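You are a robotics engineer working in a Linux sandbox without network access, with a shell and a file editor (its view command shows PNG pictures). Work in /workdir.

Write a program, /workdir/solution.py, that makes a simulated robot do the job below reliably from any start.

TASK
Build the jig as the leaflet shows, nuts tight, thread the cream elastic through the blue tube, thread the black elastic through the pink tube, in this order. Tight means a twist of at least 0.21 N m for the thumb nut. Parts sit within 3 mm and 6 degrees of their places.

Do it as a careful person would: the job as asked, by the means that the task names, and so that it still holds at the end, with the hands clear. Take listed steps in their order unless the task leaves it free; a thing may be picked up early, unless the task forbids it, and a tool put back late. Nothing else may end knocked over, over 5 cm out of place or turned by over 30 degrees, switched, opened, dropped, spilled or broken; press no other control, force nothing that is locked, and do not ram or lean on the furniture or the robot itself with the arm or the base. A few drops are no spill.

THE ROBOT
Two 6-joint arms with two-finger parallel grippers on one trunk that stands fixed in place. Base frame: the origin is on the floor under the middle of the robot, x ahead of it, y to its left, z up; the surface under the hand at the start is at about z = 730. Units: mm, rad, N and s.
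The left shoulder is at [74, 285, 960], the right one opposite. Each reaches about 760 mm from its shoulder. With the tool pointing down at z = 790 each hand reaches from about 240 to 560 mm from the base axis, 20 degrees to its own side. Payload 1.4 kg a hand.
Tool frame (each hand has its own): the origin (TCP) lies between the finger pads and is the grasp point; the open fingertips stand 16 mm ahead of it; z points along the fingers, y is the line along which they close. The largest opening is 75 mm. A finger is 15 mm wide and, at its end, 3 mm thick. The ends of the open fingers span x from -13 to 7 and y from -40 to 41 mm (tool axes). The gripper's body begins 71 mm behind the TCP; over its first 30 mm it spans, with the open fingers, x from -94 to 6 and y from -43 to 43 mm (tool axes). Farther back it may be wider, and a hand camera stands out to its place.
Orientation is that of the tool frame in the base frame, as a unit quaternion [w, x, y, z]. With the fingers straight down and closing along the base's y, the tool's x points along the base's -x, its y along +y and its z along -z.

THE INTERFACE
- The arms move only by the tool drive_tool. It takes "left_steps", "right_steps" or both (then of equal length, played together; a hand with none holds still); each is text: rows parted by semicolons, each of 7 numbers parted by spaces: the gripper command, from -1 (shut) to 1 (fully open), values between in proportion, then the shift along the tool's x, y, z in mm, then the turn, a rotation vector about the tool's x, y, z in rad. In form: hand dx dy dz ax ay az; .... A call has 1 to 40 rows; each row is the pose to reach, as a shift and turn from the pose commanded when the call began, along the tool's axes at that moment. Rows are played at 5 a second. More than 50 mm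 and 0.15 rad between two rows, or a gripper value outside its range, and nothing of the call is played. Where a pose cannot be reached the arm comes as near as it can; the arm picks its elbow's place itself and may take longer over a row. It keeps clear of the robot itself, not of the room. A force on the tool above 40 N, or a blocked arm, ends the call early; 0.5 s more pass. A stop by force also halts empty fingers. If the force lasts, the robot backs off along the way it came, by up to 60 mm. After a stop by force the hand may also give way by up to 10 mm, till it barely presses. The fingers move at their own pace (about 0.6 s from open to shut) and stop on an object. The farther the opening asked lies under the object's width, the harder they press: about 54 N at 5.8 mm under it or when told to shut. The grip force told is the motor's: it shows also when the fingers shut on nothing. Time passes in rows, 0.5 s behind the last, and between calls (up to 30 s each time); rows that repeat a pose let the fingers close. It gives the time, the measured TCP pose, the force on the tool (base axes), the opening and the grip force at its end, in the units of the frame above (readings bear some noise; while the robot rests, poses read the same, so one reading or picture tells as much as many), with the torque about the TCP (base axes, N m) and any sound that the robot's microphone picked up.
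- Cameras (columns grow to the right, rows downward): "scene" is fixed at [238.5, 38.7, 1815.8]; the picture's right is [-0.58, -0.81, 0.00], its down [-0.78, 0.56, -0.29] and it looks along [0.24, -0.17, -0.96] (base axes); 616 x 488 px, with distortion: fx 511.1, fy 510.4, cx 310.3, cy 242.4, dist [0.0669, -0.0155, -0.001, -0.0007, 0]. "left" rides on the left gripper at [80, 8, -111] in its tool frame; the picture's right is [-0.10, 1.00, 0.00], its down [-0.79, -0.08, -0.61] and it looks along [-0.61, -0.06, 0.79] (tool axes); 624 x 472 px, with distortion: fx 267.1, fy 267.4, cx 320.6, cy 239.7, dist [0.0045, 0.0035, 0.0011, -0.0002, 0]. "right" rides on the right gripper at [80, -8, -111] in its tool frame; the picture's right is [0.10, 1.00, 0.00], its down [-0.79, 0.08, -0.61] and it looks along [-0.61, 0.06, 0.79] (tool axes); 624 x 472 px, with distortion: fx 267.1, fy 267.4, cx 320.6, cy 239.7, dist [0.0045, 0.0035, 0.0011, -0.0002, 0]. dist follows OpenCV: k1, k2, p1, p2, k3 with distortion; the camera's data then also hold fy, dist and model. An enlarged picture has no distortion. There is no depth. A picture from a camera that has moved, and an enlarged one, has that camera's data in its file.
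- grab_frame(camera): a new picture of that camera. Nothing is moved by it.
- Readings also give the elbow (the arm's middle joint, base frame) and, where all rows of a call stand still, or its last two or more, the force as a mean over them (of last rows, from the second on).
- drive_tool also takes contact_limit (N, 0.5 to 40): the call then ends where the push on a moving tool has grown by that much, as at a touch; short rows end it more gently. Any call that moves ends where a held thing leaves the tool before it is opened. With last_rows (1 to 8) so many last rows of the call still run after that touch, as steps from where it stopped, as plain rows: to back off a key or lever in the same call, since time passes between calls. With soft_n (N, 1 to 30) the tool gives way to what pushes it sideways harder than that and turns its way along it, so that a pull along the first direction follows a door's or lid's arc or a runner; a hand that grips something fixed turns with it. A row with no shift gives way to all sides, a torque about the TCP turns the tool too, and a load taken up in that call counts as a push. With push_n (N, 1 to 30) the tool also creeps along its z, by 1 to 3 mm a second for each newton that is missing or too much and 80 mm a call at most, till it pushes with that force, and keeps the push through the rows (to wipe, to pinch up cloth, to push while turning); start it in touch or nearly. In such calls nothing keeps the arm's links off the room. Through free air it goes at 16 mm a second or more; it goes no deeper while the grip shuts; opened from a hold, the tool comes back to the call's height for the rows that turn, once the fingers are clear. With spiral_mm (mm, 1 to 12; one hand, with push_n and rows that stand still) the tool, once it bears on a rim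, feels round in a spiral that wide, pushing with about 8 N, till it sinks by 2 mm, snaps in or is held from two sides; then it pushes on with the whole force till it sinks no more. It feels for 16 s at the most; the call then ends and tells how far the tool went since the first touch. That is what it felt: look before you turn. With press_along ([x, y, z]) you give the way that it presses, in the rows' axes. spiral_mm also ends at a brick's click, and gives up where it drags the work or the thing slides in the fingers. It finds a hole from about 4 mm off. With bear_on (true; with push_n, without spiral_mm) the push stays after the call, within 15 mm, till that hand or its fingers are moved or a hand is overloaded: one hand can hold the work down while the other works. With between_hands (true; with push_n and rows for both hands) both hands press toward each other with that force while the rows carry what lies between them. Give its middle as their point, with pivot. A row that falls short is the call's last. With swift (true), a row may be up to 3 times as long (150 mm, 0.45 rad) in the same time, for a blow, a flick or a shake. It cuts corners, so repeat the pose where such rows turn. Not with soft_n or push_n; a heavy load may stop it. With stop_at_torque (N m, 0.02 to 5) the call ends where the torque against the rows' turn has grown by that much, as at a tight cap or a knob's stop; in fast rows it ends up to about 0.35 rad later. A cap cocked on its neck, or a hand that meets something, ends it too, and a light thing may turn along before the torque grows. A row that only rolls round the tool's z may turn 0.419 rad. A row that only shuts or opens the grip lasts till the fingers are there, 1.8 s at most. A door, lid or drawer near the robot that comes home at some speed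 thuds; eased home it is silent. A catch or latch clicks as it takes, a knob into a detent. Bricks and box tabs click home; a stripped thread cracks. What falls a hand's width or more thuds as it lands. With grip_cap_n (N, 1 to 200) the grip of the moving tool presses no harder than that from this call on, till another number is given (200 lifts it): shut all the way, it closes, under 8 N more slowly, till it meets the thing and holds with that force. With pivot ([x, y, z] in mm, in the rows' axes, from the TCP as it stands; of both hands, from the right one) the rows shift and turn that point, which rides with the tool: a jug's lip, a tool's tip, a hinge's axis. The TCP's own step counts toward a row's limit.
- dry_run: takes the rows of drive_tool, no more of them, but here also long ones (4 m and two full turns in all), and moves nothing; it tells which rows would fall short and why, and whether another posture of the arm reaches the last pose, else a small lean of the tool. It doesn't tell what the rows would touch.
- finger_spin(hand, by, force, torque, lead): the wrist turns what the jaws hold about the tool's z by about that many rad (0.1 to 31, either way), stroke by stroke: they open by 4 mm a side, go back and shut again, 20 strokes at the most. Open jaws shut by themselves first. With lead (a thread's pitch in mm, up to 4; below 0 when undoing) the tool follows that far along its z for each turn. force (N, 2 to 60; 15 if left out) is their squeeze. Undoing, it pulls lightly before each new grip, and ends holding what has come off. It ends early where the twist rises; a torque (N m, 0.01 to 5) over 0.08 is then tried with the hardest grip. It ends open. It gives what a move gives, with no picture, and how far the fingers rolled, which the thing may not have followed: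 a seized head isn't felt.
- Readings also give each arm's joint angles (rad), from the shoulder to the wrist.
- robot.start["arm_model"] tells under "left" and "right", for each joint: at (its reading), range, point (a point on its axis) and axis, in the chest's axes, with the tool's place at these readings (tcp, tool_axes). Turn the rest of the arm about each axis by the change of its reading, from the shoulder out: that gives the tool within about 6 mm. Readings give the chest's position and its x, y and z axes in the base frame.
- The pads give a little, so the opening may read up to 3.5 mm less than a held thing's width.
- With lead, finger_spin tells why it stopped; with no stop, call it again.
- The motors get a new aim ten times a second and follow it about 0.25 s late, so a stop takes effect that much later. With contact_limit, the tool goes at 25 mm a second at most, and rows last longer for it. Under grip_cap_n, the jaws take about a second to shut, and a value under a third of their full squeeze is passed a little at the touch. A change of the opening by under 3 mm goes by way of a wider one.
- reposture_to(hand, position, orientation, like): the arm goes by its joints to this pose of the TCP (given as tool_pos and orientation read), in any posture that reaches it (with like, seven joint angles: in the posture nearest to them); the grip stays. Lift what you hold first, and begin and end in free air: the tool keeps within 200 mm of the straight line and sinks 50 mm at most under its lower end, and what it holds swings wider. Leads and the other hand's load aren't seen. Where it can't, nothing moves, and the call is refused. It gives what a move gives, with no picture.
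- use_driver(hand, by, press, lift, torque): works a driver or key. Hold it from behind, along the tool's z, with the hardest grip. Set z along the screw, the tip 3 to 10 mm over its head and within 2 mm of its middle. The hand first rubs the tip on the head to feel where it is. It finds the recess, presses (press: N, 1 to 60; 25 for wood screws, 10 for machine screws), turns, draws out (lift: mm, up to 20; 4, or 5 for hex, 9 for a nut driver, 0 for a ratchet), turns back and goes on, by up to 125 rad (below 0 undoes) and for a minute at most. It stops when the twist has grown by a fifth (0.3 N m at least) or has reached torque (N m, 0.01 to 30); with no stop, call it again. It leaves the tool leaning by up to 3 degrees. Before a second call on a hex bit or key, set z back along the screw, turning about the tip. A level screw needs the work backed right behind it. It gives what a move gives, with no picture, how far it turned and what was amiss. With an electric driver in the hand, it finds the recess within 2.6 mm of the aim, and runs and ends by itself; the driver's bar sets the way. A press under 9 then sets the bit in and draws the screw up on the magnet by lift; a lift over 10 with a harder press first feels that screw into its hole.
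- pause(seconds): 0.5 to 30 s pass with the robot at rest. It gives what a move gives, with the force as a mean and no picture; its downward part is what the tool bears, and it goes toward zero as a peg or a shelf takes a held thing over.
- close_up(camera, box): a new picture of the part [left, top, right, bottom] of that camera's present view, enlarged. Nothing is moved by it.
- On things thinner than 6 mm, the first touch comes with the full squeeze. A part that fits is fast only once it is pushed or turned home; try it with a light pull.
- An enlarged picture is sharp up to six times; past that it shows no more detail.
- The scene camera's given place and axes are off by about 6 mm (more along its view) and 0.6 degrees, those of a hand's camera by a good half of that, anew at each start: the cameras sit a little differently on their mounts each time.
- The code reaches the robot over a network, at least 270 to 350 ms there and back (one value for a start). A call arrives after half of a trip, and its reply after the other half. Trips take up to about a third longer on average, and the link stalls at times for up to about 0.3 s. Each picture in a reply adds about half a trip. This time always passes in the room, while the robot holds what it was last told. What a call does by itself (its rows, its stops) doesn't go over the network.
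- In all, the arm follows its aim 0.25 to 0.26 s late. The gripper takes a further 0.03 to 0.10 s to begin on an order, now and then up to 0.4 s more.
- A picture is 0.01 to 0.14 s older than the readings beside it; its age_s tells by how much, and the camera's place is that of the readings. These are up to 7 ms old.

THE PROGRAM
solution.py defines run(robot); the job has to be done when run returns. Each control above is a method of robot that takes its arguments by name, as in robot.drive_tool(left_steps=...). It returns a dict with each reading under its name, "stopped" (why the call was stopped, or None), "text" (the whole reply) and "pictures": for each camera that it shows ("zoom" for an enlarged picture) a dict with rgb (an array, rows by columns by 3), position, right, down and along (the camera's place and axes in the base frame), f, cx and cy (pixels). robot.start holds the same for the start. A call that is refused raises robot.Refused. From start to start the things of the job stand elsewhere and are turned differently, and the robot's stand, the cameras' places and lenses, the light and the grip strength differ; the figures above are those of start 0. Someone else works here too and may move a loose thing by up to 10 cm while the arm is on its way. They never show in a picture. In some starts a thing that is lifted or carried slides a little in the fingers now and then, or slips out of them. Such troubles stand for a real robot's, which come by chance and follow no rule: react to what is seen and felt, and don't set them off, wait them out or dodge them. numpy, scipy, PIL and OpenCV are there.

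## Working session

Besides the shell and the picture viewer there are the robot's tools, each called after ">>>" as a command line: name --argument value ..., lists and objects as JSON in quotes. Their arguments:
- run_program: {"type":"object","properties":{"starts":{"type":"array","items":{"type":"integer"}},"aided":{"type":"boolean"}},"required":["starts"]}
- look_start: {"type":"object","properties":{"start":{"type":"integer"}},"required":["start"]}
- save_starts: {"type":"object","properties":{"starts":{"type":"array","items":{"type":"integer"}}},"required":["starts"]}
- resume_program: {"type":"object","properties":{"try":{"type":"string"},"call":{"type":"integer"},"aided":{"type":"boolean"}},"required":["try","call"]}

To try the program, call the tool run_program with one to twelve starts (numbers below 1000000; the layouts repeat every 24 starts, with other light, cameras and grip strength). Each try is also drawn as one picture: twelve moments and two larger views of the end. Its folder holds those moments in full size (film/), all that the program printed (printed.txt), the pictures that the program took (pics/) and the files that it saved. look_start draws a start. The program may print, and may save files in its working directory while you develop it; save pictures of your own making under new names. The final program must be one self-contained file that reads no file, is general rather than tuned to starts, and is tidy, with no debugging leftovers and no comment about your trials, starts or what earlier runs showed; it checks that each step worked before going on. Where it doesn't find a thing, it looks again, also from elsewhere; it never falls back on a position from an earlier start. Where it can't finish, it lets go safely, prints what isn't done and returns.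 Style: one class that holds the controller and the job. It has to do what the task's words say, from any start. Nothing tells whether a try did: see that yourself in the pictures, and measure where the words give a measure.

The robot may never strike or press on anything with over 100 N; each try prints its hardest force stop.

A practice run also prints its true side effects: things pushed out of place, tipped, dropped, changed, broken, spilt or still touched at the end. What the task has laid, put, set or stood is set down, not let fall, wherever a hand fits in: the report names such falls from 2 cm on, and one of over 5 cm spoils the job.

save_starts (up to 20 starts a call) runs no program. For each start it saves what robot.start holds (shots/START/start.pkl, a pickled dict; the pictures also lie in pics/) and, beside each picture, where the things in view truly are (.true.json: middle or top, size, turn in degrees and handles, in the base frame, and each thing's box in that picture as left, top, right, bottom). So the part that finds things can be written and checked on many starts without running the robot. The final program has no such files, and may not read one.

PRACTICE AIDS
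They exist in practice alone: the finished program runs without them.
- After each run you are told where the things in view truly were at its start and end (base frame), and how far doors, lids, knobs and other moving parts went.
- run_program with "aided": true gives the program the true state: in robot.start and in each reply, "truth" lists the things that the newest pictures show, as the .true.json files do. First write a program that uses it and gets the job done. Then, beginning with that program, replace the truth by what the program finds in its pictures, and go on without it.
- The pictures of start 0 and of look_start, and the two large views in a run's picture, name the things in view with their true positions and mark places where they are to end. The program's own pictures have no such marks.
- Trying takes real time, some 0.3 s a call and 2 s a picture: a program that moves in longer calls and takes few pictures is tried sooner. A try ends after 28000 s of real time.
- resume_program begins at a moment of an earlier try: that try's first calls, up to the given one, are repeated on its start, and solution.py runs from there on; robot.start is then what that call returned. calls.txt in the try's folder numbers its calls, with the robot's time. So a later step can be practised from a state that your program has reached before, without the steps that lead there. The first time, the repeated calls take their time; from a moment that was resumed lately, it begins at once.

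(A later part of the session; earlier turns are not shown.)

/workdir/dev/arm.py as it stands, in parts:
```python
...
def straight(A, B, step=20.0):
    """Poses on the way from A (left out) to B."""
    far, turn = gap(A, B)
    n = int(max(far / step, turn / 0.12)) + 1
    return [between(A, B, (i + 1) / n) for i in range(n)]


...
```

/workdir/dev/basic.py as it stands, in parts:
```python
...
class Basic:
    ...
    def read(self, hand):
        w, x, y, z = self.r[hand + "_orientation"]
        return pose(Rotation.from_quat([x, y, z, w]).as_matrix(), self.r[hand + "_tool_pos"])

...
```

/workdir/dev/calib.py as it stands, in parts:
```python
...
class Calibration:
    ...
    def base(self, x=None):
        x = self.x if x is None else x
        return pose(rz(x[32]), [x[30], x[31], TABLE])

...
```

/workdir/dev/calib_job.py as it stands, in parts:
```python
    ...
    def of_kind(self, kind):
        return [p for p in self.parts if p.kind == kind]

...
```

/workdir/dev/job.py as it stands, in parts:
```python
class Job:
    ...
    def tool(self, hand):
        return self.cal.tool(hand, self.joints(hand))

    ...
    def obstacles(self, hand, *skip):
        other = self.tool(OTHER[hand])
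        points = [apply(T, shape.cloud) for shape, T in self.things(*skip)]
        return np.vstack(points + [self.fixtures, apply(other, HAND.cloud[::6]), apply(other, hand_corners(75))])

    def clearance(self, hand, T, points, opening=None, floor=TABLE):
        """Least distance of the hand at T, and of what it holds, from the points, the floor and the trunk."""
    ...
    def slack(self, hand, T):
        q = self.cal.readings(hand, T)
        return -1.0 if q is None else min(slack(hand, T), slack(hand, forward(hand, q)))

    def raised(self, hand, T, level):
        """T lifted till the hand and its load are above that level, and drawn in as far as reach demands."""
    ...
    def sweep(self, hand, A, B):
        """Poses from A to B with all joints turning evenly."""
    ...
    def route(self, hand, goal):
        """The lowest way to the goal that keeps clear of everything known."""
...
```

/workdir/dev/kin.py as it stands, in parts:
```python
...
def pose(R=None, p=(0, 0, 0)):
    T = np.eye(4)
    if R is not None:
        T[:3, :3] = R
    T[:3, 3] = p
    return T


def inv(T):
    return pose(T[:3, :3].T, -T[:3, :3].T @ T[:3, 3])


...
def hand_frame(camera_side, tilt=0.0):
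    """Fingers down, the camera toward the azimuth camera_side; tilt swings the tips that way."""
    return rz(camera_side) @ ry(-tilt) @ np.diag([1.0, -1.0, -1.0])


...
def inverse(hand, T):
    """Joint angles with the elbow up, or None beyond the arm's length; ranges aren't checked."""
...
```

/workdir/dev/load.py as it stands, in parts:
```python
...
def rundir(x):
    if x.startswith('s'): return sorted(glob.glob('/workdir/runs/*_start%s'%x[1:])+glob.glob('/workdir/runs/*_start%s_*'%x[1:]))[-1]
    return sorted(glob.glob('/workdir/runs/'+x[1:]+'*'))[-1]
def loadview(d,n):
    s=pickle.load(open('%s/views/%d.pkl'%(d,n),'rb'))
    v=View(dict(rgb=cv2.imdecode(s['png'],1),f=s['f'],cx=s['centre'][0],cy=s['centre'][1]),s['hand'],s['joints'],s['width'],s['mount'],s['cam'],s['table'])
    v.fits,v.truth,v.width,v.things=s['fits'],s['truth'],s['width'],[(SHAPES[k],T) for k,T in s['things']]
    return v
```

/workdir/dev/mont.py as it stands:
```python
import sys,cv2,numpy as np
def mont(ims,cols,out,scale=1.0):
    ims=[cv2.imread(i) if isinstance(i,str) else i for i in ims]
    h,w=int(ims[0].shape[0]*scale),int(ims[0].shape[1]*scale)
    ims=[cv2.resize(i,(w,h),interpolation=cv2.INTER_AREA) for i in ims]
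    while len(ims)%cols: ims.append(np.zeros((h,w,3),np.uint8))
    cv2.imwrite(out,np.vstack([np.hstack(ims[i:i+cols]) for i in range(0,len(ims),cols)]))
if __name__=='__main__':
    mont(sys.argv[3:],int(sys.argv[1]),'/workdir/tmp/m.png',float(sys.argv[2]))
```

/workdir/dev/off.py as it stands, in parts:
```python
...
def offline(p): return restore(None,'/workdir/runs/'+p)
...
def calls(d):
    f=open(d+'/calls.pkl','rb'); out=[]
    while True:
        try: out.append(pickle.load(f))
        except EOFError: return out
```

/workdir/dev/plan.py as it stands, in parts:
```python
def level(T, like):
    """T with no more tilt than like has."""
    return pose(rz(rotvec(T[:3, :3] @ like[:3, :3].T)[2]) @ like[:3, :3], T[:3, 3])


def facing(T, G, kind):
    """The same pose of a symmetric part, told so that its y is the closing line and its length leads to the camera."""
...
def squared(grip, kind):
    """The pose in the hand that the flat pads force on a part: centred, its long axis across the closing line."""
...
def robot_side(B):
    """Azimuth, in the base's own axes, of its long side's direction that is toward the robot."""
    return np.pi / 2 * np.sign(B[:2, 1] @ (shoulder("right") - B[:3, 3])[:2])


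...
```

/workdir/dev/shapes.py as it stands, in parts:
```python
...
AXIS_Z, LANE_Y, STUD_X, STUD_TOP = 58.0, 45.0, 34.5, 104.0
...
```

```bash
cd /workdir/dev; cat build.py main.py script.py trace.py load.py off.py
```

```text
    # ------------------------------------------------------------ building the jig

    def see_held(self, view):
        """Measure where the part lies in the fingers, as it may have slid. Raises where it isn't there."""
        hand, pad = view.hand, pose(None, (0, 0, 10))
        part, grip = self.held[hand], self.in_hand[hand]
        yaw = 0.008 if part.kind in ("bar", "red", "yellow") else 1e-3
        loose = [2.0, 0.5, 2.0, 0.008, 0.05, yaw]
        firm = [2.0, 0.5, 0.05, 0.008, 1e-3, yaw] if part.kind in ("bar", "nut") else loose
        fit = refine([view], part.shape, view.tool @ grip, firm, 3)
        for turn in (0, -0.15, 0.15, -0.35, 0.35):
            if fit.score > 0.65:
                break
            T = best_shift(view, part.shape, view.tool @ pad @ pose(ry(turn)) @ inv(pad) @ grip, 14)[1]
            other = refine([view], part.shape, view.tool @ squared(inv(view.tool) @ T, part.kind), loose, 4)
            fit = other if other.score > fit.score + 0.1 + 0.3 * abs(turn) else fit
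        if fit.score < 0.4:
            raise Trouble("the " + NAMES[part.kind] + " isn't seen in the fingers")
        self.in_hand[hand] = inv(view.tool) @ fit.T

    def gauge(self, hand, seat, free=True):
        """See the held part and the base in one picture. Gives the base's pose as that picture has it, or None;
        a hand that is free to move then goes to find the base."""
        self.check_hold(hand)
        corners = self.held[hand].shape.corners
        view = self.look(hand, np.vstack([apply(T, corners) for T in
                                          (self.tool(hand) @ self.in_hand[hand], self.cal.base() @ seat)]), 45)
        self.see_held(view)
        base = self.base_in(view, 0.05)
        if base is None and free:
            self.look_at_base(hand, 1.0)
        return base

    def hover(self, hand, seat, tries=3):
        """Bring the held part to this pose in the base's axes, by sight. Gives the base's pose."""
        self.travel(hand, moved(self.cal.base() @ seat @ inv(self.in_hand[hand]), 6 * UP), hold=3)
        for _ in range(4):
            base = self.gauge(hand, seat)
            G = (self.cal.base() if base is None else base) @ seat @ inv(self.in_hand[hand])
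            far = gap(self.tool(hand), G)[0]
            if far > 15:
                self.travel(hand, moved(G, 6 * UP), hold=3)
            elif base is not None:
                self.line(hand, G, hold=3)
                self.settle(hand, G, 1.0, self.in_hand[hand][:3, 3], np.diag([1, 1, 0.3]), tries)
                return base
        raise Trouble("the " + NAMES[self.held[hand].kind] + " couldn't be brought over its place")

    def held_at(self, hand, base):
        """The held part's pose in the base's axes."""
        return inv(base) @ self.tool(hand) @ self.in_hand[hand]

    def seen_at(self, view, base, part, seat):
        """The pose, in the base's axes, of a part that should be at seat, or None."""
        spread, offsets = SEAT_SEARCH[part.kind]
        others = self.things(part, "base") + [(SHAPES["base"], base)]
        fits = [refine([view], part.shape, base @ seat @ pose(None, [0, 0, z]), spread, 2.5, others) for z in offsets]
        fit = max(fits, key=lambda f: f.score)
        say("seen_at", fit.score, fit.count, untwist(inv(seat) @ inv(base) @ fit.T) * [1, 1, 1, 57, 57, 57])
        return inv(base) @ fit.T if fit.score > 0.5 else None

    def inspect(self, part, seat):
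        """Look at a part in the jig. Gives its pose in the base's axes; raises where it isn't near its seat."""
        for turn, steep in ((0, 1.2), (1.0, 1.0), (-1.0, 1.0)):
            target = apply(self.cal.base(), seat[:3, 3] * [0.6, 0.6, 1])
            self.viewpoint("right", target, 220, bearing("right", target)[0] + np.pi + turn, steep)
            view = self.look("right", apply(self.cal.base(), SHAPES["base"].corners), 5)
            base = self.base_in(view, 0.05)
            if base is None:
                view, base = self.look_at_base(doubt=1.0)
            T = self.seen_at(view, base, part, seat)
            if T is not None:
                return T
        part.seat = None
        raise Trouble("the " + NAMES[part.kind] + " isn't seen in its place")

    def confirm(self, part, seat):
        """Take the part as fitted where it is seen to sit right, else as loose."""
        T = self.inspect(part, seat)
        far, turn = gap(T, seat)
        if far > 2.6 or turn > 0.08:
            part.seat, part.T = None, self.cal.base() @ T
            raise Trouble("the " + NAMES[part.kind] + " doesn't sit right")
        self.accept(part, T if part.kind == "bar" else seat)

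    def accept(self, part, seat):
        part.seat, part.T = seat, self.cal.base() @ seat

    def seated(self, kind, seat):
        """The part of that kind that has been put at or near this seat, or None."""
        return next((p for p in self.of_kind(kind) if p.seat is not None and gap(p.seat, seat)[0] < 30), None)

    def lower(self, hand, base, seat, heights):
        """Lower the held part through these heights over its seat. Gives the height that it is left at."""
        G = base @ seat @ inv(self.in_hand[hand])
        self.follow(hand, [moved(G, z * UP) for z in heights], touching=True, hold=3)
        for _ in range(2):
            height = self.held_at(hand, base)[2, 3] - seat[2, 3]
            if height > 1.5 and self.reply[hand + "_contact_force"][2] < 4:
                self.nod(hand, min(height, 4) + 1)
        self.check_hold(hand)
        say("lowered", self.held_at(hand, base)[:3, 3] - seat[:3, 3], np.array(self.reply[hand + "_contact_force"]))
        return self.held_at(hand, base)[2, 3] - seat[2, 3]

    def lay_tube(self, kind, y):
        hand, base = "right", self.cal.base()
        side = max((0.0, np.pi), key=lambda a: min(self.slack(hand, base @ T) for T in tube_poses(y, a)))
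        seat = lane_seat(y, side, TUBE_LEAN)
        part = self.seated(kind, seat)
        if part is None:
            self.make_room([base @ T for T in tube_poses(y, side)], 55)
            part = self.take(kind)
            for _ in range(4):
                base = self.hover(hand, moved(seat, 28 * UP))
                if self.lower(hand, base, seat, (18, 10, 4, 0)) < 3.5:
                    break
                self.line(hand, moved(self.tool(hand), 25 * UP))
            else:
                raise Trouble("the " + NAMES[kind] + " didn't go into its trough")
            self.let_go(hand, self.width(hand) + 7, 60 * UP)
            self.accept(part, seat)
        self.confirm(part, seat)

    def enter_tube(self, hand, y):
        """Slide the held pipe into the tube as far as the fingers allow. Gives the base's pose, or None."""

        def at(front, high, pitch=0.0):
            return pose(ry(-pitch), [front, y, AXIS_Z + high]) @ pose(lane_seat(y)[:3, :3], [-44, 0, 0])

        def go(*stops, **options):
            self.follow(hand, [base @ at(*s) @ inv(self.in_hand[hand]) for s in stops], touching=True, hold=3, **options)

        def front():
            say("front", apply(self.held_at(hand, base), [0, 0, 44]) - [0, y, AXIS_Z], self.held_at(hand, base)[:3, 2] * 57, base[:3, :3].T @ self.reply["right_contact_force"])
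            return apply(self.held_at(hand, base), [0, 0, 44])[0]

        base = self.hover(hand, at(-34, 15))
        go((-34, 7), (-33, 0))
        self.settle(hand, base @ at(-32, 0) @ inv(self.in_hand[hand]), 1.0, apply(self.in_hand[hand], [0, 0, 44]), tries=2)
        for stops, least in (([], -45), ([(-24, -0.5), (-12, 0)], -18), ([(0, 3, 0.02), (14, 6, 0.04), (31, 6, 0.04)], 26)):
            for again in range(3):
                if stops:
                    go(*stops[-1 if again else 0:], contact_limit=10)
                seen = self.gauge(hand, at(least + 10, 0), False)
                base = base if seen is None else seen
                if front() > least:
                    break
            else:
                go((min(front(), -24), 1), (-36, 2), (-38, 18))
                return None
        go((31, 0))
        return base

    def push_pipe(self, hand, y):
        """Push the pipe's end flush with the rail, with the flat of the shut fingers."""
        above, behind, home = (pose(hand_frame(0), [x, y, z]) for x, z in ((-82, 100), (-80, 54), (-48.5, 54)))
        self.opening[hand], base = 0.0, self.cal.base()
        self.travel(hand, base @ above)
        self.line(hand, base @ behind)
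        base = self.base_in(self.look(hand, apply(base, SHAPES["base"].corners)), 0.05)
        if base is not None:
            self.line(hand, base @ home, step=8, touching=True, hold=3)
            self.follow(hand, [base @ moved(home, [-12, 0, 0])], hold=0)
        self.line(hand, self.cal.base() @ above, hold=0)

    def slide_pipe(self, y):
        hand, seat = "right", lane_seat(y)
        part = self.seated("pipe", seat)
        if part is None:
            self.make_room([self.cal.base() @ T for T in pipe_poses(y)], 45)
            part = self.take("pipe")
            base = next((b for b in (self.enter_tube(hand, y) for _ in range(4)) if b is not None), None)
            if base is None:
                raise Trouble("the guide pipe didn't go into its tube")
            self.let_go(hand, self.width(hand) + 12, 45 * UP - 8 * base[:3, 0])
            self.accept(part, moved(seat, [-13, 0, 0]))
        for _ in range(4):
            self.push_pipe(hand, y)
            self.accept(part, moved(seat, [self.inspect(part, seat)[0, 3], 0, 0]))
            if abs(part.seat[0, 3]) < 2.2:
                return
        raise Trouble("the guide pipe couldn't be pushed home")

    def off_line(self, hand, base, over, way):
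        """Where the held part would pass over's level, moved along way: x and y of the tool; and its height."""
        off = (self.tool(hand) @ self.in_hand[hand] - base @ over)[:3, 3]
        return np.r_[(off - way * off[2] / way[2]) @ self.tool(hand)[:3, :2], off[2]]

    def aim_at_stud(self, hand, base, over, aside):
        """Land, by sight, where a nod of the arm brings the held part to over, and aside (mm) along the tool's x."""
        aim = None
        for attempt in range(10):
            fall = self.swing(hand, SHOULDER, self.in_hand[hand][:3, 3])
            G = base @ over @ inv(self.in_hand[hand])
            goal = self.cal.readings(hand, moved(G, 5 * fall / fall[2] + aside * G[:3, 0]))
            if aim is None:
                aim = goal + np.where(BACK_OFF > 0, *BAND)
            else:
                aim = aim + (0.9 if attempt == 1 else 0.55) * (goal - self.joints(hand))
            self.land(hand, aim)
            base = self.gauge(hand, over)
            if base is None:
                base, aim = self.hover(hand, moved(over, 14 * UP), 0), None
                continue
            x, y, height = self.off_line(hand, base, over, fall)
            say("landed", x - aside, y, height)
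            if abs(x - aside) < 0.6 + 0.08 * attempt and abs(y) < 2.5 and 0.5 < height < 11:
                if abs(y) > 0.3:
                    self.nudge(hand, ROLL, -y / (self.swing(hand, ROLL, self.in_hand[hand][:3, 3]) @ G[:3, 1]))
                return base
        raise Trouble("the " + NAMES[self.held[hand].kind] + " couldn't be aimed at its stud")

    def set_on_stud(self, hand, seat, half):
        """Get the stud into the held part's hole; half is half the part's height. Gives the base's pose."""
        over, aside = pose(seat[:3, :3], [*seat[:2, 3], STUD_TOP + half]), 0.0

        def height():
            return self.held_at(hand, base)[2, 3] - over[2, 3]

        for dither in (0, 0, 0.7, -0.7, 0, 1.4, -1.4, 0):
            base = self.aim_at_stud(hand, self.hover(hand, moved(over, 14 * UP), 0), over, aside + dither)
            self.nod(hand, height() + 8)
            if height() > -5:
                self.nod(hand, 3)
            for sweep in (0.035, -0.07, 0.035):
                if height() > -5:
                    self.nudge(hand, ROLL, sweep, 5)
                    say("swept", height(), np.array(self.reply[hand + "_contact_force"]))
            base = self.gauge(hand, over, False)
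            if base is not None:
                sight = (self.tool(hand) @ self.in_hand[hand] - self.cal.camera(hand, self.joints(hand)))[:3, 3]
                say("result", self.off_line(hand, base, over, UP), self.off_line(hand, base, over, sight))
                if height() < -4 and np.hypot(*self.off_line(hand, base, over, UP)[:2]) < 3:
                    return base
                aside = np.clip(aside + 0.7 * (dither - self.off_line(hand, base, over, sight)[0]), -2.5, 2.5)
            self.line(hand, moved(self.tool(hand), 26 * UP), step=9)
        raise Trouble("the " + NAMES[self.held[hand].kind] + " didn't go on its stud")

    def fit_bar(self, x):
        hand, seat = "right", pose(hand_frame(robot_side(self.cal.base())), [x, 0, 76.5])
        part = self.seated("bar", seat)
        if part is None:
            part = self.take("bar")
            base = self.set_on_stud(hand, seat, 6)
            self.lower(hand, base, seat, (18, 10, 4, -2))
            self.let_go(hand, self.width(hand) + 8, 50 * UP)
            self.accept(part, seat)
        self.confirm(part, seat)

    def stroke(self, hand, start, span):
        """Roll the gripped nut on from the tool pose start. True once it is tight."""

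        def turned():
            return wrap(azimuth(start[:3, 0]) - azimuth(self.tool(hand)[:3, 0]) - span / 2) + span / 2

        for _ in range(8):
            angle, felt = turned(), []
            if angle > span - 0.15:
                break
            rolls = np.linspace(angle, span, int((span - angle) / 0.13) + 2)[1:]
            if self.follow(hand, [start @ pose(rz(a)) for a in rolls], touching=True, stop_at_torque=0.25):
                break
            angle = turned()
            while angle < span and (len(felt) < 3 or max(felt[-2:]) > 0.13):
                angle += 0.06
                self.follow(hand, [start @ pose(rz(angle))], touching=True, hold=3)
                felt.append(self.reply[hand + "_moment"][2])
                say("felt", angle, turned(), felt[-1])
                if len(felt) > 2 and min(felt[-3:]) > TIGHT:
                    return True
        return False

    def run_down(self, hand, part):
        """Turn the nut down its stud, stroke by stroke, till it is tight."""
        for _ in range(22):
            grip = np.r_[part.seat[:2, 3], 104.5]
            centre = apply(self.cal.base(), grip)
            G = pose(hand_frame(bearing(hand, centre)[0] + np.pi), centre)
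            reach = [a for a in np.arange(-16, 17) * 0.11 if self.slack(hand, G @ pose(rz(a))) > 0.08]
            if len(reach) < 8:
                raise Trouble("the thumb nut is out of reach")
            self.opening[hand] = 54.0
            if gap(self.tool(hand), G)[0] > 15:
                self.travel(hand, moved(G, 35 * UP))
                self.line(hand, G)
            now = wrap(azimuth(G[:3, 0]) - azimuth(self.tool(hand)[:3, 0]))
            self.follow(hand, [G @ pose(rz(a)) for a in np.linspace(now, reach[0], int(abs(now - reach[0]) / 0.13) + 2)])
            base = self.base_in(self.look(hand, apply(self.cal.base(), SHAPES["base"].corners), 0), 0.05)
            G = pose(G[:3, :3] @ rz(reach[0]), apply(self.cal.base() if base is None else base, grip))
            if self.settle(hand, G, 2.2, tries=2) > 6:
                continue
            if abs(self.fingers(hand, 0) - 29) > 5:
                self.fingers(hand, 54)
                raise Trouble("the thumb nut isn't between the fingers")
            tight = self.stroke(hand, self.tool(hand), reach[-1] - reach[0])
            self.fingers(hand, 54)
            if tight:
                return self.line(hand, moved(self.tool(hand), 45 * UP), hold=0)
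        raise Trouble("the thumb nut didn't get tight")

    def screw_nut(self, x):
        hand = "right"
        seat = pose(hand_frame(robot_side(self.cal.base())) @ ry(np.pi), [x, 0, 89.7])
        part = self.seated("nut", seat)
        if part is None:
            part = self.take("nut")
            self.lower(hand, self.set_on_stud(hand, seat, 8), moved(seat, 7 * UP), (5, 1, -2))
            self.fingers(hand, 54)
            self.held[hand] = None
            self.accept(part, seat)
        else:
            self.inspect(part, seat)
        self.run_down(hand, part)
        if self.inspect(part, seat)[2, 3] > seat[2, 3] + 2.2:
            raise Trouble("the thumb nut isn't down on its bar")

    # ------------------------------------------------------------ the job as a whole

    def free_hands(self):
        """Set down what the hands hold, and lift them clear."""
        for hand in SIDE:
            try:
                self.check_hold(hand)
                if self.held[hand]:
                    self.line(hand, moved(self.tool(hand), 40 * UP))
                    self.put_down(hand)
                elif self.tool(hand)[2, 3] < TABLE + 130:
                    self.line(hand, moved(self.tool(hand), 50 * UP))
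            except Trouble as trouble:
                print(trouble)

    def persist(self, step, *args):
        """Do a step; where it goes wrong, tidy up and begin it again."""
        for tries_left in range(5, -1, -1):
            try:
                return step(*args)
            except Trouble as trouble:
                print(trouble)
                self.free_hands()
                if not tries_left:
                    raise


def run(robot):
    pass

RESUME = "016_start9/state_243.pkl"


def script(job, resumed):
    steps = [(job.survey,), (job.set_base_right,), (job.lay_tube, "blue", -LANE_Y), (job.lay_tube, "pink", LANE_Y),
             (job.slide_pipe, -LANE_Y), (job.slide_pipe, LANE_Y), (job.fit_bar, STUD_X), (job.fit_bar, -STUD_X),
             (job.screw_nut, STUD_X), (job.screw_nut, -STUD_X)]
    for step in steps[2 + sum(p.seat is not None for p in job.parts) if resumed else 0:]:
        job.persist(*step)


# ================================================================ DEV ONLY
import pickle, sys, time, os, traceback, functools
np.set_printoptions(precision=1, suppress=True, linewidth=200)
DEV = dict(stack=[], depth=0, calls=0, views=[], clock=0.0, job=None)


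def brief(v):
    if isinstance(v, np.ndarray) and v.shape == (4, 4):
        return "[%.1f %.1f %.1f|z %.2f %.2f %.2f]" % (*v[:3, 3], *v[:3, 2])
    if isinstance(v, Part): return v.kind + "@%.0f,%.0f" % tuple(v.T[:2, 3])
    if isinstance(v, View): return "v%d" % v.n
    if isinstance(v, Fit): return "fit(%.2f n%d c%.2f %s)" % (v.score, v.count, v.cover, brief(v.T))
    if isinstance(v, (float, np.floating)): return "%.2f" % v
    if isinstance(v, np.ndarray): return str(v) if v.size <= 6 else "arr"
    if isinstance(v, (list, tuple)): return "(" + ",".join(brief(x) for x in v) + ")" if len(v) <= 4 else "list%d" % len(v)
    if callable(v): return "fn"
    return str(v)[:60]


def say(*a):
    print("%6.1f #%d" % (DEV["clock"], DEV["calls"]), " " * DEV["depth"], *[x if isinstance(x, str) else brief(x) for x in a])


class Spy:
    def __init__(self, robot):
        self.r, self.start, self.Refused = robot, robot.start, robot.Refused

    def __getattr__(self, name):
        def call(**kw):
            r = getattr(self.r, name)(**kw)
            if name != "close_up":
                with open("calls.pkl", "ab") as f: pickle.dump((name, kw, {k: v for k, v in r.items() if k not in ("pictures", "truth")}, DEV["stack"][-1:]), f)
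            DEV["calls"] += 1
            DEV["clock"] = r.get("clock", DEV["clock"])
            if r.get("truth"): DEV["truth"] = r["truth"]
            odd = [l for l in r["text"].split("\n") if not l.startswith(("left_", "right_", "chest", "clock", "taken", "truth")) and "joints allow" not in l]
            if odd and name not in ("close_up", "dry_run"): say("  TEXT", name, " | ".join(odd)[:420])
            return r
        return call


QUIET = "reading joints tool width play things obstacles clearance slack raised sweep route repose loads room_at spare check_hold follow resync grasps of_kind stranger held_at seated nod swing off_line nudge land persist accept best_grasp reach_at on_table".split()


def traced(name, fn):
    @functools.wraps(fn)
    def inner(self, *a, **k):
        leaf = name in ("look", "line", "settle", "fingers", "base_in", "travel")
        t0 = time.process_time()
        if not leaf: say(name, *a)
        DEV["depth"] += 1
        DEV["stack"].append(name)
        try:
            r = fn(self, *a, **k)
        except Trouble as e:
            DEV["depth"] -= 1
            say("!!", name, str(e)); raise
        finally:
            DEV["stack"].pop()
        DEV["depth"] -= 1
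        if name == "look":
            r.n = len(DEV["views"]); r.fits = []; DEV["views"].append(r); r.call = DEV["calls"]; r.truth = DEV.get("truth"); r.width = self.width(a[0]); r.things = [(k, T.copy()) for sh, T in self.things() for k in SHAPES if SHAPES[k] is sh]
            say("look", a[0], r, "zoom %.1f" % (r.f / 267), "cpu %.1f" % (time.process_time() - t0))
        elif name in ("line", "travel", "settle"):
            now = self.tool(a[0])
            say(name, a[0], a[1], "off", now[:3, 3] - a[1][:3, 3], "%.1fdeg" % np.degrees(gap(now, a[1])[1]), "F", np.array(self.reply[a[0] + "_contact_force"]), "w", self.width(a[0]), "->", r, *(["cpu %.1f" % (time.process_time() - t0)] if name == "travel" else []))
        elif name == "base_in":
            say(name, *a, "->", None if r is None else untwist(inv(self.cal.base()) @ r) * [1, 1, 1, 57, 57, 57], a[0].fits[-1][2] if a[0].fits else None, "cpu %.1f" % (time.process_time() - t0))
        elif leaf or r is not None:
            say(name, *(a if leaf else ()), "->", r)
        if name in CHECKPOINTS: checkpoint(self, name)
        return r
    return inner


CHECKPOINTS = ("survey", "set_base_right", "lay_tube", "slide_pipe", "fit_bar", "screw_nut", "thread")
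_refine = refine


def refine(views, shape, T, *a, **k):
    f = _refine(views, shape, T, *a, **k)
    for v in views:
        if hasattr(v, "fits"): v.fits.append(([n for n in SHAPES if SHAPES[n] is shape][0], inv(v.cam) @ f.T, f))
    return f


def checkpoint(job, name):
    state = {k: v for k, v in job.__dict__.items() if k not in ("robot", "reply")}
    for p in job.parts: p.shape = None
    parts = list(job.parts)
    state["parts"] = [dict(p.__dict__) for p in parts]
    for p in job.parts: p.shape = SHAPES[p.kind]
    state["cal"] = job.cal.__dict__; state["held"] = {h: None for h in SIDE}
    state["reply"] = {k: v for k, v in job.reply.items() if k != "pictures"}
    pickle.dump(state, open("state_%d.pkl" % (DEV["calls"] + DEV.get("first", 0)), "wb"))
    say("CHECKPOINT", name, DEV["calls"] + DEV.get("first", 0)); dump()


def restore(robot, path):
    job = Job.__new__(Job); state = pickle.load(open(path, "rb")); job.__dict__.update(state)
    job.robot = robot; job.cal = Calibration.__new__(Calibration); job.cal.__dict__.update(state["cal"])
    job.parts = []
    for d in state["parts"]:
        p = Part(d["kind"], d["T"]); p.__dict__.update(d); p.shape = SHAPES[p.kind]; job.parts.append(p)
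    DEV["first"] = int(path.split("_")[-1][:-4])
    return job


def dump():
    os.makedirs("views", exist_ok=True)
    for v in DEV["views"]:
        if not getattr(v, "dumped", False) and (v is not DEV["views"][-1] or DEV.get("end")):
            pickle.dump(dict(png=cv2.imencode(".png", v.rgb)[1], f=v.f, centre=v.centre, hand=v.hand, joints=v.joints, cam=v.cam, mount=v.mount, table=v.table, width=v.width, truth=v.truth, things=v.things,
                             fits=[(k, T, f.score) for k, T, f in v.fits]), open("views/%d.pkl" % v.n, "wb"))
            v.dumped = True
    DEV["views"] = [v if i >= len(DEV["views"]) - 8 or not getattr(v, "dumped", False) else Gone for i, v in enumerate(DEV["views"])]


class Gone: dumped = True


for _n, _f in list(Job.__dict__.items()):
    if callable(_f) and not _n.startswith("_") and _n not in QUIET:
        setattr(Job, _n, traced(_n, _f))


def run(robot):
    sys.stdout = open("log.txt", "w", buffering=1)
    spy = Spy(robot)
    try:
        resumed = robot.start.get("clock", 1) > 0
        job = restore(spy, "/workdir/runs/" + RESUME) if resumed else Job(spy)
        DEV["job"] = job
        script(job, resumed)
    except Exception:
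        print(traceback.format_exc())
    DEV["end"] = True; dump()
    if DEV["job"]:
        j = DEV["job"]; say("END cpu %.0f" % time.process_time(), *j.parts[:4]); say(*j.parts[4:]); say("base", j.cal.base(), np.degrees(j.cal.x[32]), "x", np.degrees(j.cal.x[:6]), j.cal.x[9:12])
import sys,pickle,time,glob
sys.path.insert(0,'/workdir/dev')
from mont import mont
for _f in ('kin','shapes','vision','calib'): exec(compile(open(f'/workdir/dev/{_f}.py').read(),_f+'.py','exec'))
import os
if os.path.exists('/workdir/dev/detect.py'): exec(compile(open('/workdir/dev/detect.py').read(),'detect.py','exec'))
np.set_printoptions(precision=2,suppress=True,linewidth=170)
def rd(r,h):
    w,x,y,z=r[h+'_orientation']; return pose(Rotation.from_quat([x,y,z,w]).as_matrix(),r[h+'_tool_pos'])
def mounts(d):
    _s=pickle.load(open('/workdir/shots/%s/start.pkl'%d.split('start')[-1],'rb'))
    return {h:inv(rd(_s,h))@camera_pose(_s['pictures'][h]) for h in SIDE}
def loadcal(d):
    cal=Calibration(mounts(d)); cal.x,cal.P=pickle.load(open(d+'/cal.pkl','rb')); return cal
def mkview(s,cal,table=None):
    h=s['cam']; q=inverse(h,camera_pose(s['pic'])@inv(cal.given[h]))
    return View(s['pic'],h,q,s['read'][h+'_width'],cal.mount(h),cal.camera(h,q),table)
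def overlay(v,items,own=True):
    im=v.rgb[...,::-1].copy()
    if own: cv2.drawContours(im,cv2.findContours(v.own,cv2.RETR_LIST,cv2.CHAIN_APPROX_NONE)[0],-1,(255,0,255),1)
    for sh,T in items:
        for u in visible_edges(v,sh,T)[1]: cv2.circle(im,tuple((u*16).astype(int)),12,(0,0,255) if sh.colour=='yellow' else (0,255,255),-1,cv2.LINE_AA,4)
    return im
def truthT(t): return pose(rz(np.radians(t['yaw'])),[*t['centre'][:2],730 if t['name']=='jig base' else t['centre'][2]])
def rundir(x):
    if x.startswith('s'): return sorted(glob.glob('/workdir/runs/*_start%s'%x[1:])+glob.glob('/workdir/runs/*_start%s_*'%x[1:]))[-1]
    return sorted(glob.glob('/workdir/runs/'+x[1:]+'*'))[-1]
def loadview(d,n):
    s=pickle.load(open('%s/views/%d.pkl'%(d,n),'rb'))
    v=View(dict(rgb=cv2.imdecode(s['png'],1),f=s['f'],cx=s['centre'][0],cy=s['centre'][1]),s['hand'],s['joints'],s['width'],s['mount'],s['cam'],s['table'])
    v.fits,v.truth,v.width,v.things=s['fits'],s['truth'],s['width'],[(SHAPES[k],T) for k,T in s['things']]
    return v
"""exec this: offline Job from a state file: job=offline('026_start0/state_198.pkl')"""
import sys,os,pickle,glob,time
sys.path.insert(0,'/workdir/dev')
from mont import mont
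for _f in ('kin','shapes','vision','detect','calib','consts','arm','plan'): exec(compile(open(f'/workdir/dev/{_f}.py').read(),_f+'.py','exec'))
exec(compile(''.join(open(f'/workdir/dev/{_f}.py').read() for _f in ('job','calib_job','pick','build','thread','main') if os.path.exists(f'/workdir/dev/{_f}.py')),'job.py','exec'))
_s=open('/workdir/dev/load.py').read(); exec(_s[_s.index('np.set_printoptions'):])
def say(*a): pass
DEV={}
_s=open('/workdir/dev/trace.py').read(); exec(_s[_s.index('def restore'):_s.index('def dump')])
def offline(p): return restore(None,'/workdir/runs/'+p)
def put(job,hand,T,width=None):
    R=forward(hand,job.cal.readings(hand,T)); x,y,z,w=Rotation.from_matrix(R[:3,:3]).as_quat()
    job.reply[hand+'_orientation']=[w,x,y,z]; job.reply[hand+'_tool_pos']=R[:3,3]
    if width is not None: job.reply[hand+'_width']=width
def calls(d):
    f=open(d+'/calls.pkl','rb'); out=[]
    while True:
        try: out.append(pickle.load(f))
        except EOFError: return out
```

```bash
cd /workdir; nproc; free -g | head -2; ls runs/026_start2 runs/026_start2/film; cat tmp/t2.py; cat dev/sum.py dev/show.py dev/crop.py dev/calls.py; ls shots | tr '\n' ' '
```

```text
2
               total        used        free      shared  buff/cache   available
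Mem:               3           0           3           0           0           3
runs/026_start2:
calls.pkl
calls.txt
film
film.png
log.txt
pics
printed.txt
solution.py
state_137.pkl
state_166.pkl
state_209.pkl
state_23.pkl
state_398.pkl
state_45.pkl
state_515.pkl
state_639.pkl
state_67.pkl
state_93.pkl
views

runs/026_start2/film:
00_0s.png
01_48s.png
02_121s.png
03_180s.png
04_260s.png
05_370s.png
06_459s.png
07_629s.png
08_868s.png
09_1079s.png
10_1268s.png
11_1419s.png
exec(open('/workdir/dev/off.py').read())
job=offline('026_start0/state_198.pkl'); hand='right'
c=[x for x in calls(rundir('r026_start0')) if abs(x[2]['clock']-426.2)<0.06][0]; job.reply=c[2]
part=[p for p in job.of_kind('bar') if p.seat is None][0]
job.held[hand]=part; job.in_hand[hand]=pose(None,[0,0,12])
seat=pose(hand_frame(robot_side(job.cal.base())), [-STUD_X, 0, 130])
goal=job.cal.base()@seat@inv(job.in_hand[hand]); start=job.tool(hand); pts=job.obstacles(hand)
print(start,goal,inverse(hand,start),inverse(hand,goal),job.clearance(hand,start,pts),job.clearance(hand,goal,pts))
for level in (800,850,885,920):
    stops=[job.raised(hand,T,level) for T in (start,goal)]
    path=straight(start,stops[0],30)+job.sweep(hand,*stops)+straight(stops[-1],goal,30)
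    print(level,[(round(job.clearance(hand,T,pts)),round(job.slack(hand,T),2)) for T in path])
"""sum.py runprefix: short account of each try's log"""
import sys,glob,re
for d in sorted(glob.glob('/workdir/runs/%s*'%sys.argv[1])):
    try: L=open(d+'/log.txt').read().split('\n')
    except Exception: continue
    print('==',d.split('/')[-1], ' '.join('%s@%s/%s'%(l.split()[3][:5],l.split()[0].split('.')[0],l.split()[4]) for l in L if 'CHECKPOINT' in l), [l.split('END')[1][:9] for l in L if ' END ' in l])
    last=None
    for i,l in enumerate(L):
        if '!!' in l:
            m=l.split('!!')[1].split(' ',2)
            if m[2]!=last or '!!' not in L[i-1]: print('   ',l[:12],m[1],m[2])
            last=m[2]
        elif l.startswith('Traceback'): print('   ','\n    '.join(x for x in L[i:i+60] if x and not x.startswith(' ') and 'Traceback' not in x and ' #' not in x[:12])[:300]); print('   ',[x.strip()[-40:] for x in L[i:i+60] if x.startswith('  File') and 'inner' not in x][-3:])
        elif 'TEXT' in l and 'torque grew' not in l and 'left the tool' not in l: print('   ',re.sub(r' +',' ',l)[:170])
"""show.py run n1 n2 ... [-s scale] [-c cols] [-r raw]: overlay the last fit of each kind on the saved views -> tmp/m.png"""
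import sys
exec(open('/workdir/dev/load.py').read())
if __name__=='__main__':
    a=sys.argv[1:]; opt={'-s':0.8,'-c':3,'-r':0}
    for k in opt:
        if k in a: i=a.index(k); opt[k]=float(a[i+1]); del a[i:i+2]
    ims=[]; d=None
    for x in a:
        if not x.lstrip('-').isdigit(): d=rundir(x); continue
        n=int(x)
        if n<0: n+=len(glob.glob(d+'/views/*.pkl'))
        v=loadview(d,n); last={}
        for k,T,s in v.fits: last[k]=(T,s)
        im=v.rgb[...,::-1].copy() if opt['-r'] else overlay(v,[(SHAPES[k],v.cam@T) for k,(T,s) in last.items()])
        cv2.putText(im,'%s v%d '%(d.split('/')[-1],n)+' '.join('%s %.2f'%(k,s) for k,(T,s) in last.items()),(4,462),0,0.55,(255,255,255),2); ims.append(im)
    mont(ims,min(int(opt['-c']),len(ims)),'/workdir/tmp/m.png',opt['-s'])
"""crop.py run n x0 y0 x1 y1 [n x0 ...]: raw crops of saved views, enlarged -> tmp/m.png"""
import sys
exec(open('/workdir/dev/load.py').read())
d=rundir(sys.argv[1]); a=list(map(int,sys.argv[2:])); ims=[]
for i in range(0,len(a),5):
    n,x0,y0,x1,y1=a[i:i+5]; im=loadview(d,n).rgb[y0:y1,x0:x1,::-1]
    k=min(480/im.shape[1],480/im.shape[0]); im=cv2.resize(im,None,fx=k,fy=k,interpolation=cv2.INTER_CUBIC)
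    o=np.zeros((480,480,3),np.uint8); o[:im.shape[0],:im.shape[1]]=im[:480,:480]; cv2.putText(o,'v%d'%n,(4,470),0,0.6,(255,255,255),2); ims.append(o)
mont(ims,min(3,len(ims)),'/workdir/tmp/m.png',1.0)
"""calls.py run first last: the recorded calls (close_ups left out)"""
import sys
exec(open('/workdir/dev/load.py').read())
def calls(d):
    f=open(d+'/calls.pkl','rb'); out=[]
    while True:
        try: out.append(pickle.load(f))
        except EOFError: return out
if __name__=='__main__':
    for i,(n,kw,r,st) in list(enumerate(calls(rundir(sys.argv[1]))))[int(sys.argv[2]):int(sys.argv[3])]:
        h='left' if 'left_steps' in kw else 'right'
        rows=kw.get(h+'_steps','').split(';')
        print(i,st,r['clock'],len(rows),'rows ->',r[h+'_tool_pos'],r[h+'_contact_force'],r[h+'_width'],r[h+'_grasp_force'],r['stopped'])
        if len(sys.argv)>4: print('   ',[[round(float(x)) for x in row.split()[1:4]] for row in rows])
0 1 10 11 2 3 4 5 6 7 8 9 
```

View /workdir/start0/pics/000_scene.png

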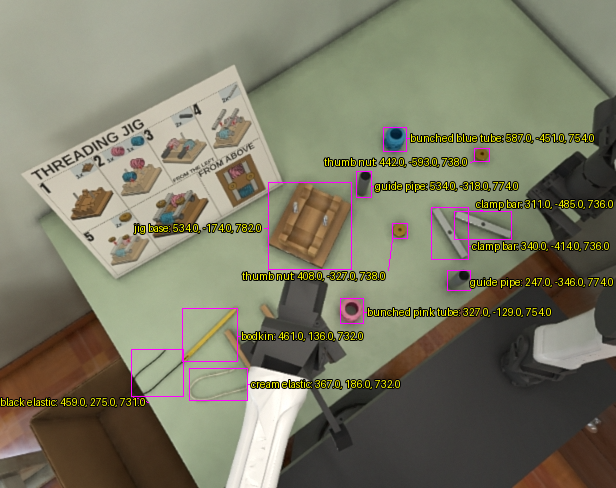

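```bash
cd /workdir; python3 dev/sum.py 026; grep -n -B14 -m1 "no clear way" runs/026_start0/log.txt | cut -c1-200
```

```text
== 026_start0 surve@65/23 set_b@92/34 lay_t@143/57 lay_t@182/77 slide@268/119 slide@352/161 fit_b@413/198 [' cpu 71 b']
     426.2 #203  travel no clear way for the right arm
     452.5 #217  travel no clear way for the right arm
     474.4 #229  travel no clear way for the right arm
     499.0 #243  travel no clear way for the right arm
     517.6 #253  travel no clear way for the right arm
     537.7 #264  travel no clear way for the right arm
    <run_path>.Trouble: no clear way for the right arm
    ['File "solution.py", line 1744, in hover', 'File "solution.py", line 1173, in travel', 'File "solution.py", line 1168, in route']
== 026_start1 surve@64/23 set_b@88/34 lay_t@131/53 lay_t@169/71 slide@226/102 slide@284/131 fit_b@351/169 fit_b@417/206 screw@725/317 [' cpu 225 ']
     908.4 #419  aim_at_stud the thumb nut couldn't be aimed at its stud
    1071.7 #514  aim_at_stud the thumb nut couldn't be aimed at its stud
    1244.2 #614  aim_at_stud the thumb nut couldn't be aimed at its stud
    1465.9 #741  aim_at_stud the thumb nut couldn't be aimed at its stud
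    1647.6 #845  aim_at_stud the thumb nut couldn't be aimed at its stud
    1821.0 #946  aim_at_stud the thumb nut couldn't be aimed at its stud
    <run_path>.Trouble: the thumb nut couldn't be aimed at its stud
    ['e "solution.py", line 2015, in screw_nut', '"solution.py", line 1929, in set_on_stud', '"solution.py", line 1919, in aim_at_stud']
== 026_start2 surve@65/23 set_b@140/45 lay_t@188/67 lay_t@242/93 slide@327/137 slide@382/166 fit_b@458/209 fit_b@765/398 screw@1083/515 screw@1418/639 [' cpu 120 ']
     496.1 #229  confirm the clamp bar doesn't sit right
     721.0 #370  set_on_stud the clamp bar didn't go on its stud
== 026_start3 surve@63/23 set_b@149/54 lay_t@191/70 lay_t@236/92 slide@303/125 slide@370/158 fit_b@533/245 fit_b@880/455 screw@1171/557 screw@1486/670 [' cpu 132 ']
     387.1 #165  travel no clear way for the right arm
     411.1 #176  travel no clear way for the right arm
     431.6 #187  travel no clear way for the right arm
     453.4 #198  travel no clear way for the right arm
     475.6 #210  travel no clear way for the right arm
     749.1 #377  set_on_stud the clamp bar didn't go on its stud
     818.9 #418  confirm the clamp bar doesn't sit right
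== 026_start4 surve@62/23 set_b@183/58 lay_t@229/80 lay_t@265/97 slide@351/144 slide@410/176 fit_b@511/225 fit_b@597/271 [' cpu 214 ']
     433.6 #185 TEXT drive_tool right hand out of reach, approached as far as the arm can: row 15 (row 15: the arm would meet the robot's body; short by 31.0 mm and 0.0 rad)
     436.5 #187 TEXT drive_tool right hand out of reach, approached as far as the arm can: row 2 (row 2: the arm would meet the robot's body; short by 13.0 mm and 0.0 rad)
     438.2 #188  travel the right arm was stopped on its way
     441.6 #190 TEXT drive_tool right hand out of reach, approached as far as the arm can: row 4 (row 4: the arm would meet the robot's body; short by 8.0 mm and 0.0 rad)
     444.6 #192 TEXT drive_tool right hand out of reach, approached as far as the arm can: row 2 (row 2: the arm would meet the robot's body; short by 14.0 mm and 0.0 rad)
     446.2 #193  travel the right arm was stopped on its way
     451.4 #194 TEXT drive_tool heard: thud
     471.3 #207  search the clamp bar wasn't where it had been
     536.1 #239  search the clamp bar wasn't where it had been
     684.5 #320  screw_nut the thumb nut isn't down on its bar
     762.6 #356  locate_base the base wasn't found
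     800.5 #370  locate_base the base wasn't found
     832.0 #384  locate_base the base wasn't found
     863.4 #398  locate_base the base wasn't found
     895.2 #412  locate_base the base wasn't found
    <run_path>.Trouble: the base wasn't found
    ['ile "solution.py", line 1778, in inspect', 'solution.py", line 1647, in look_at_base', '"solution.py", line 1368, in locate_base']
== 026_start5 surve@66/23 set_b@66/23 lay_t@107/41 lay_t@150/60 slide@207/90 slide@271/123 [' cpu 61 b']
     310.0 #145  confirm the clamp bar doesn't sit right
     372.6 #183  pick the clamp bar couldn't be taken up
     426.0 #216  pick the clamp bar couldn't be taken up
     484.6 #253  pick the clamp bar couldn't be taken up
     542.0 #289  pick the clamp bar couldn't be taken up
     595.3 #322  pick the clamp bar couldn't be taken up
    <run_path>.Trouble: the clamp bar couldn't be taken up
    ['ile "solution.py", line 1951, in fit_bar', 'File "solution.py", line 1584, in take', 'File "solution.py", line 1506, in pick']
442- 413.8 #198    pick right bar@299,-489 True
443- 419.8 #199     travel right [298.9 -488.8 803.5|z 0.00 0.00 -1.00] off [-0.1 -2.6  1.5] 0.5deg F [ 1.2 -0.8 -0.3] w 42.20 -> None cpu 0.2
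444- 419.8 #199     sight right bar@299,-489 False
445- 419.8 #200      look right v51 zoom 1.8 cpu 0.0
446- 419.8 #200     sight -> True
447- 419.8 #200     close_on right bar@298,-495 [297.8 -494.6 748.9|z 0.00 -0.00 -1.00]
448- 423.0 #201      settle right [297.8 -494.6 748.9|z 0.00 -0.00 -1.00] off [ 0.1  1.1 -0.6] 0.3deg F [0.3 0.4 0.8] w 42.20 -> 1.30
449- 424.4 #202      fingers right 0 -> 15.00
450- 426.2 #203      line right [297.8 -494.6 778.9|z 0.00 -0.00 -1.00] off [ 3.8 -0.8  3.3] 0.5deg F [ 0.2  0.7 -1.7] w 15.00 -> True
451- 426.2 #203     close_on -> True
452- 426.2 #203    pick -> True
453- 426.2 #203   take -> bar@298,-495
454- 426.2 #203   set_on_stud right [-34.5 0.0 76.5|z 0.00 0.00 -1.00] 6
455- 426.2 #203    hover right [-34.5 0.0 124.0|z 0.00 0.00 -1.00] 0
456: 426.2 #203     !! travel no clear way for the right arm
```

View /workdir/runs/026_start2/film.png

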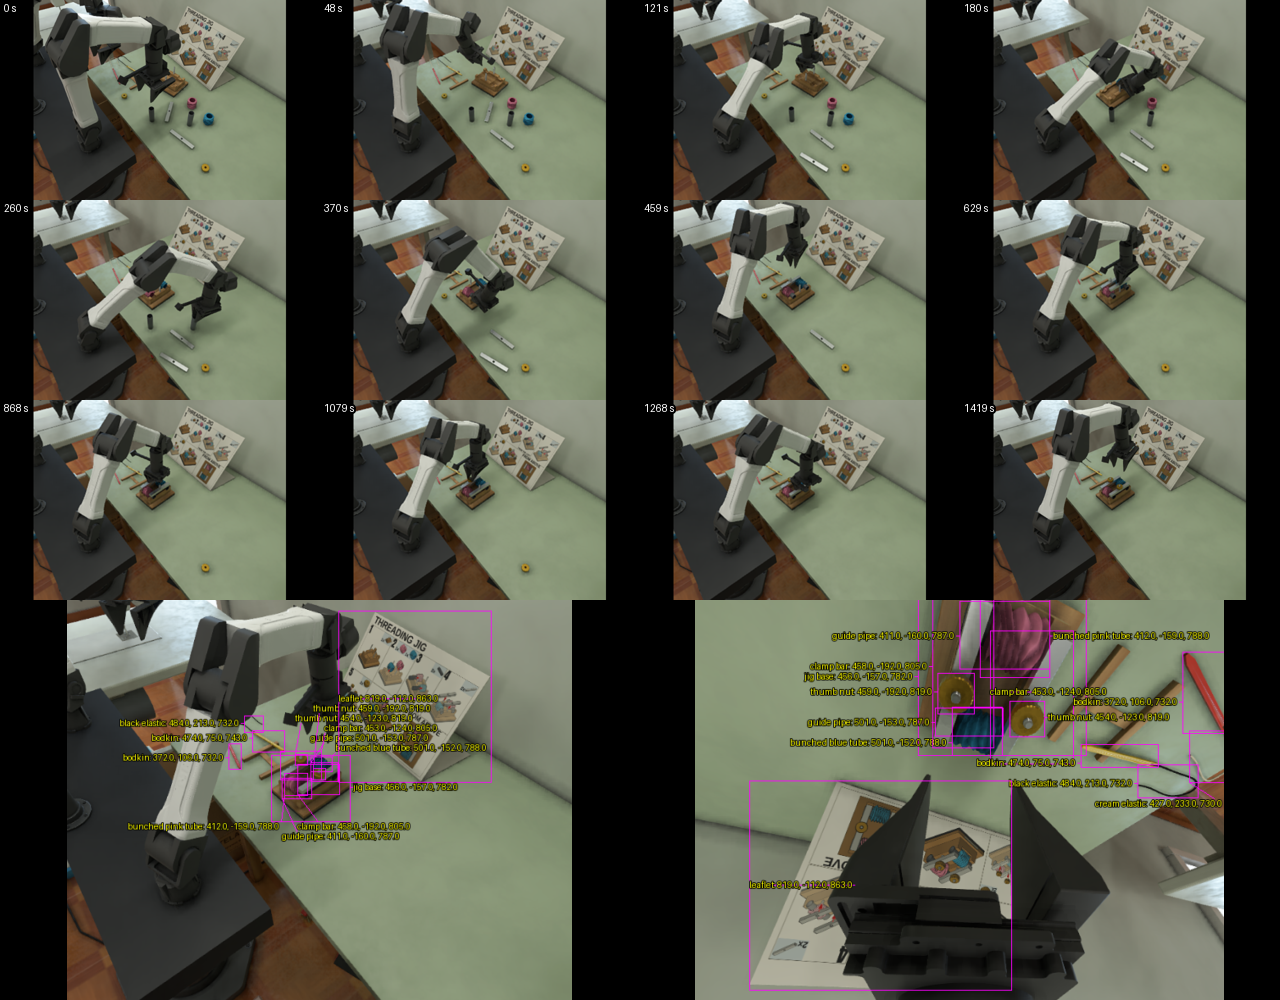

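```bash
cd /workdir; cat > tmp/t2.py <<'E'
exec(open('/workdir/dev/off.py').read())
job=offline('026_start0/state_198.pkl'); hand='right'
C=calls(rundir('r026_start0'))
job.reply=[x for x in C if abs(x[2]['clock']-423.0)<0.06][0][2]
part=[p for p in job.of_kind('bar') if p.seat is None][0]
v=loadview(rundir('r026_start0'),51); print(part.T)
part.T=level(v.cam@v.fits[-1][1],part.T); print(part.T)
G=job.tool(hand); print(G)
part.T=facing(part.T,G,'bar'); grip=squared(inv(G)@part.T,'bar'); print(grip)
job.reply=[x for x in C if abs(x[2]['clock']-426.2)<0.06][0][2]
job.held[hand]=part; job.in_hand[hand]=grip
seat=pose(hand_frame(robot_side(job.cal.base())), [-STUD_X, 0, 130])
goal=job.cal.base()@seat@inv(job.in_hand[hand]); start=job.tool(hand); pts=job.obstacles(hand)
print(inverse(hand,start),inverse(hand,goal),job.clearance(hand,start,pts),job.clearance(hand,goal,pts))
try: print(len(job.route(hand,goal)))
except Trouble as e: print(e)
for lev in (800,850,885,920):
    stops=[job.raised(hand,T,lev) for T in (start,goal)]
    path=straight(start,stops[0],30)+job.sweep(hand,*stops)+straight(stops[-1],goal,30)
    print(lev,[(round(job.clearance(hand,T,pts)),round(job.slack(hand,T),2)) for T in path])
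E
python3 tmp/t2.py
```

```text
[[  -0.85    0.     -0.53  298.89]
 [  -0.53   -0.      0.85 -488.84]
 [   0.      1.      0.    738.03]
 [   0.      0.      0.      1.  ]]
[[  -0.85    0.     -0.53  297.75]
 [  -0.53   -0.      0.85 -494.64]
 [   0.      1.      0.    738.4 ]
 [   0.      0.      0.      1.  ]]
[[  -0.85   -0.53    0.    297.84]
 [  -0.53    0.85   -0.   -493.51]
 [  -0.     -0.     -1.    748.24]
 [   0.      0.      0.      1.  ]]
[[ 1.    0.    0.    0.68]
 [ 0.    0.   -1.   -0.  ]
 [-0.    1.    0.    9.84]
 [ 0.    0.    0.    1.  ]]
[-0.55  0.48  2.08  0.57  1.57 -1.11] None 34.027110635598206 11.780245974012383
no clear way for the right arm
800 [(40, np.float64(0.9)), (40, np.float64(0.83)), (40, np.float64(0.74)), (40, np.float64(0.65)), (40, np.float64(0.57)), (40, np.float64(0.5)), (40, np.float64(0.43)), (40, np.float64(0.37)), (40, np.float64(0.31)), (40, np.float64(0.26)), (40, np.float64(0.21)), (40, np.float64(0.15)), (40, np.float64(0.1)), (40, np.float64(0.05)), (40, np.float64(-0.0)), (40, np.float64(-0.06)), (40, np.float64(-0.13)), (39, np.float64(-0.23)), (25, np.float64(-0.37)), (14, np.float64(-0.61)), (12, -1.0), (12, -1.0)]
850 [(40, np.float64(0.86)), (40, np.float64(0.75)), (40, np.float64(0.64)), (40, np.float64(0.56)), (40, np.float64(0.49)), (40, np.float64(0.42)), (40, np.float64(0.36)), (40, np.float64(0.31)), (40, np.float64(0.26)), (40, np.float64(0.21)), (40, np.float64(0.17)), (40, np.float64(0.13)), (40, np.float64(0.09)), (40, np.float64(0.05)), (40, np.float64(0.0)), (40, np.float64(-0.04)), (40, np.float64(-0.09)), (40, np.float64(-0.16)), (40, np.float64(-0.24)), (29, np.float64(-0.38)), (16, np.float64(-0.61)), (12, -1.0), (12, -1.0)]
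885 [(40, np.float64(0.87)), (40, np.float64(0.78)), (40, np.float64(0.69)), (40, np.float64(0.6)), (40, np.float64(0.5)), (40, np.float64(0.44)), (40, np.float64(0.37)), (40, np.float64(0.32)), (40, np.float64(0.27)), (40, np.float64(0.22)), (40, np.float64(0.18)), (40, np.float64(0.14)), (40, np.float64(0.1)), (40, np.float64(0.07)), (40, np.float64(0.04)), (40, np.float64(0.0)), (40, np.float64(-0.03)), (40, np.float64(-0.07)), (40, np.float64(-0.12)), (40, np.float64(-0.17)), (40, np.float64(-0.26)), (31, np.float64(-0.38)), (17, np.float64(-0.61)), (12, -1.0), (12, -1.0)]
920 [(40, np.float64(0.87)), (40, np.float64(0.77)), (40, np.float64(0.67)), (40, np.float64(0.57)), (40, np.float64(0.47)), (40, np.float64(0.37)), (40, np.float64(0.31)), (40, np.float64(0.25)), (40, np.float64(0.21)), (40, np.float64(0.16)), (40, np.float64(0.13)), (40, np.float64(0.09)), (40, np.float64(0.06)), (40, np.float64(0.03)), (40, np.float64(0.01)), (40, np.float64(-0.02)), (40, np.float64(-0.04)), (40, np.float64(-0.07)), (40, np.float64(-0.1)), (40, np.float64(-0.14)), (40, np.float64(-0.19)), (40, np.float64(-0.27)), (33, np.float64(-0.39)), (19, np.float64(-0.61)), (12, -1.0), (12, -1.0)]
```

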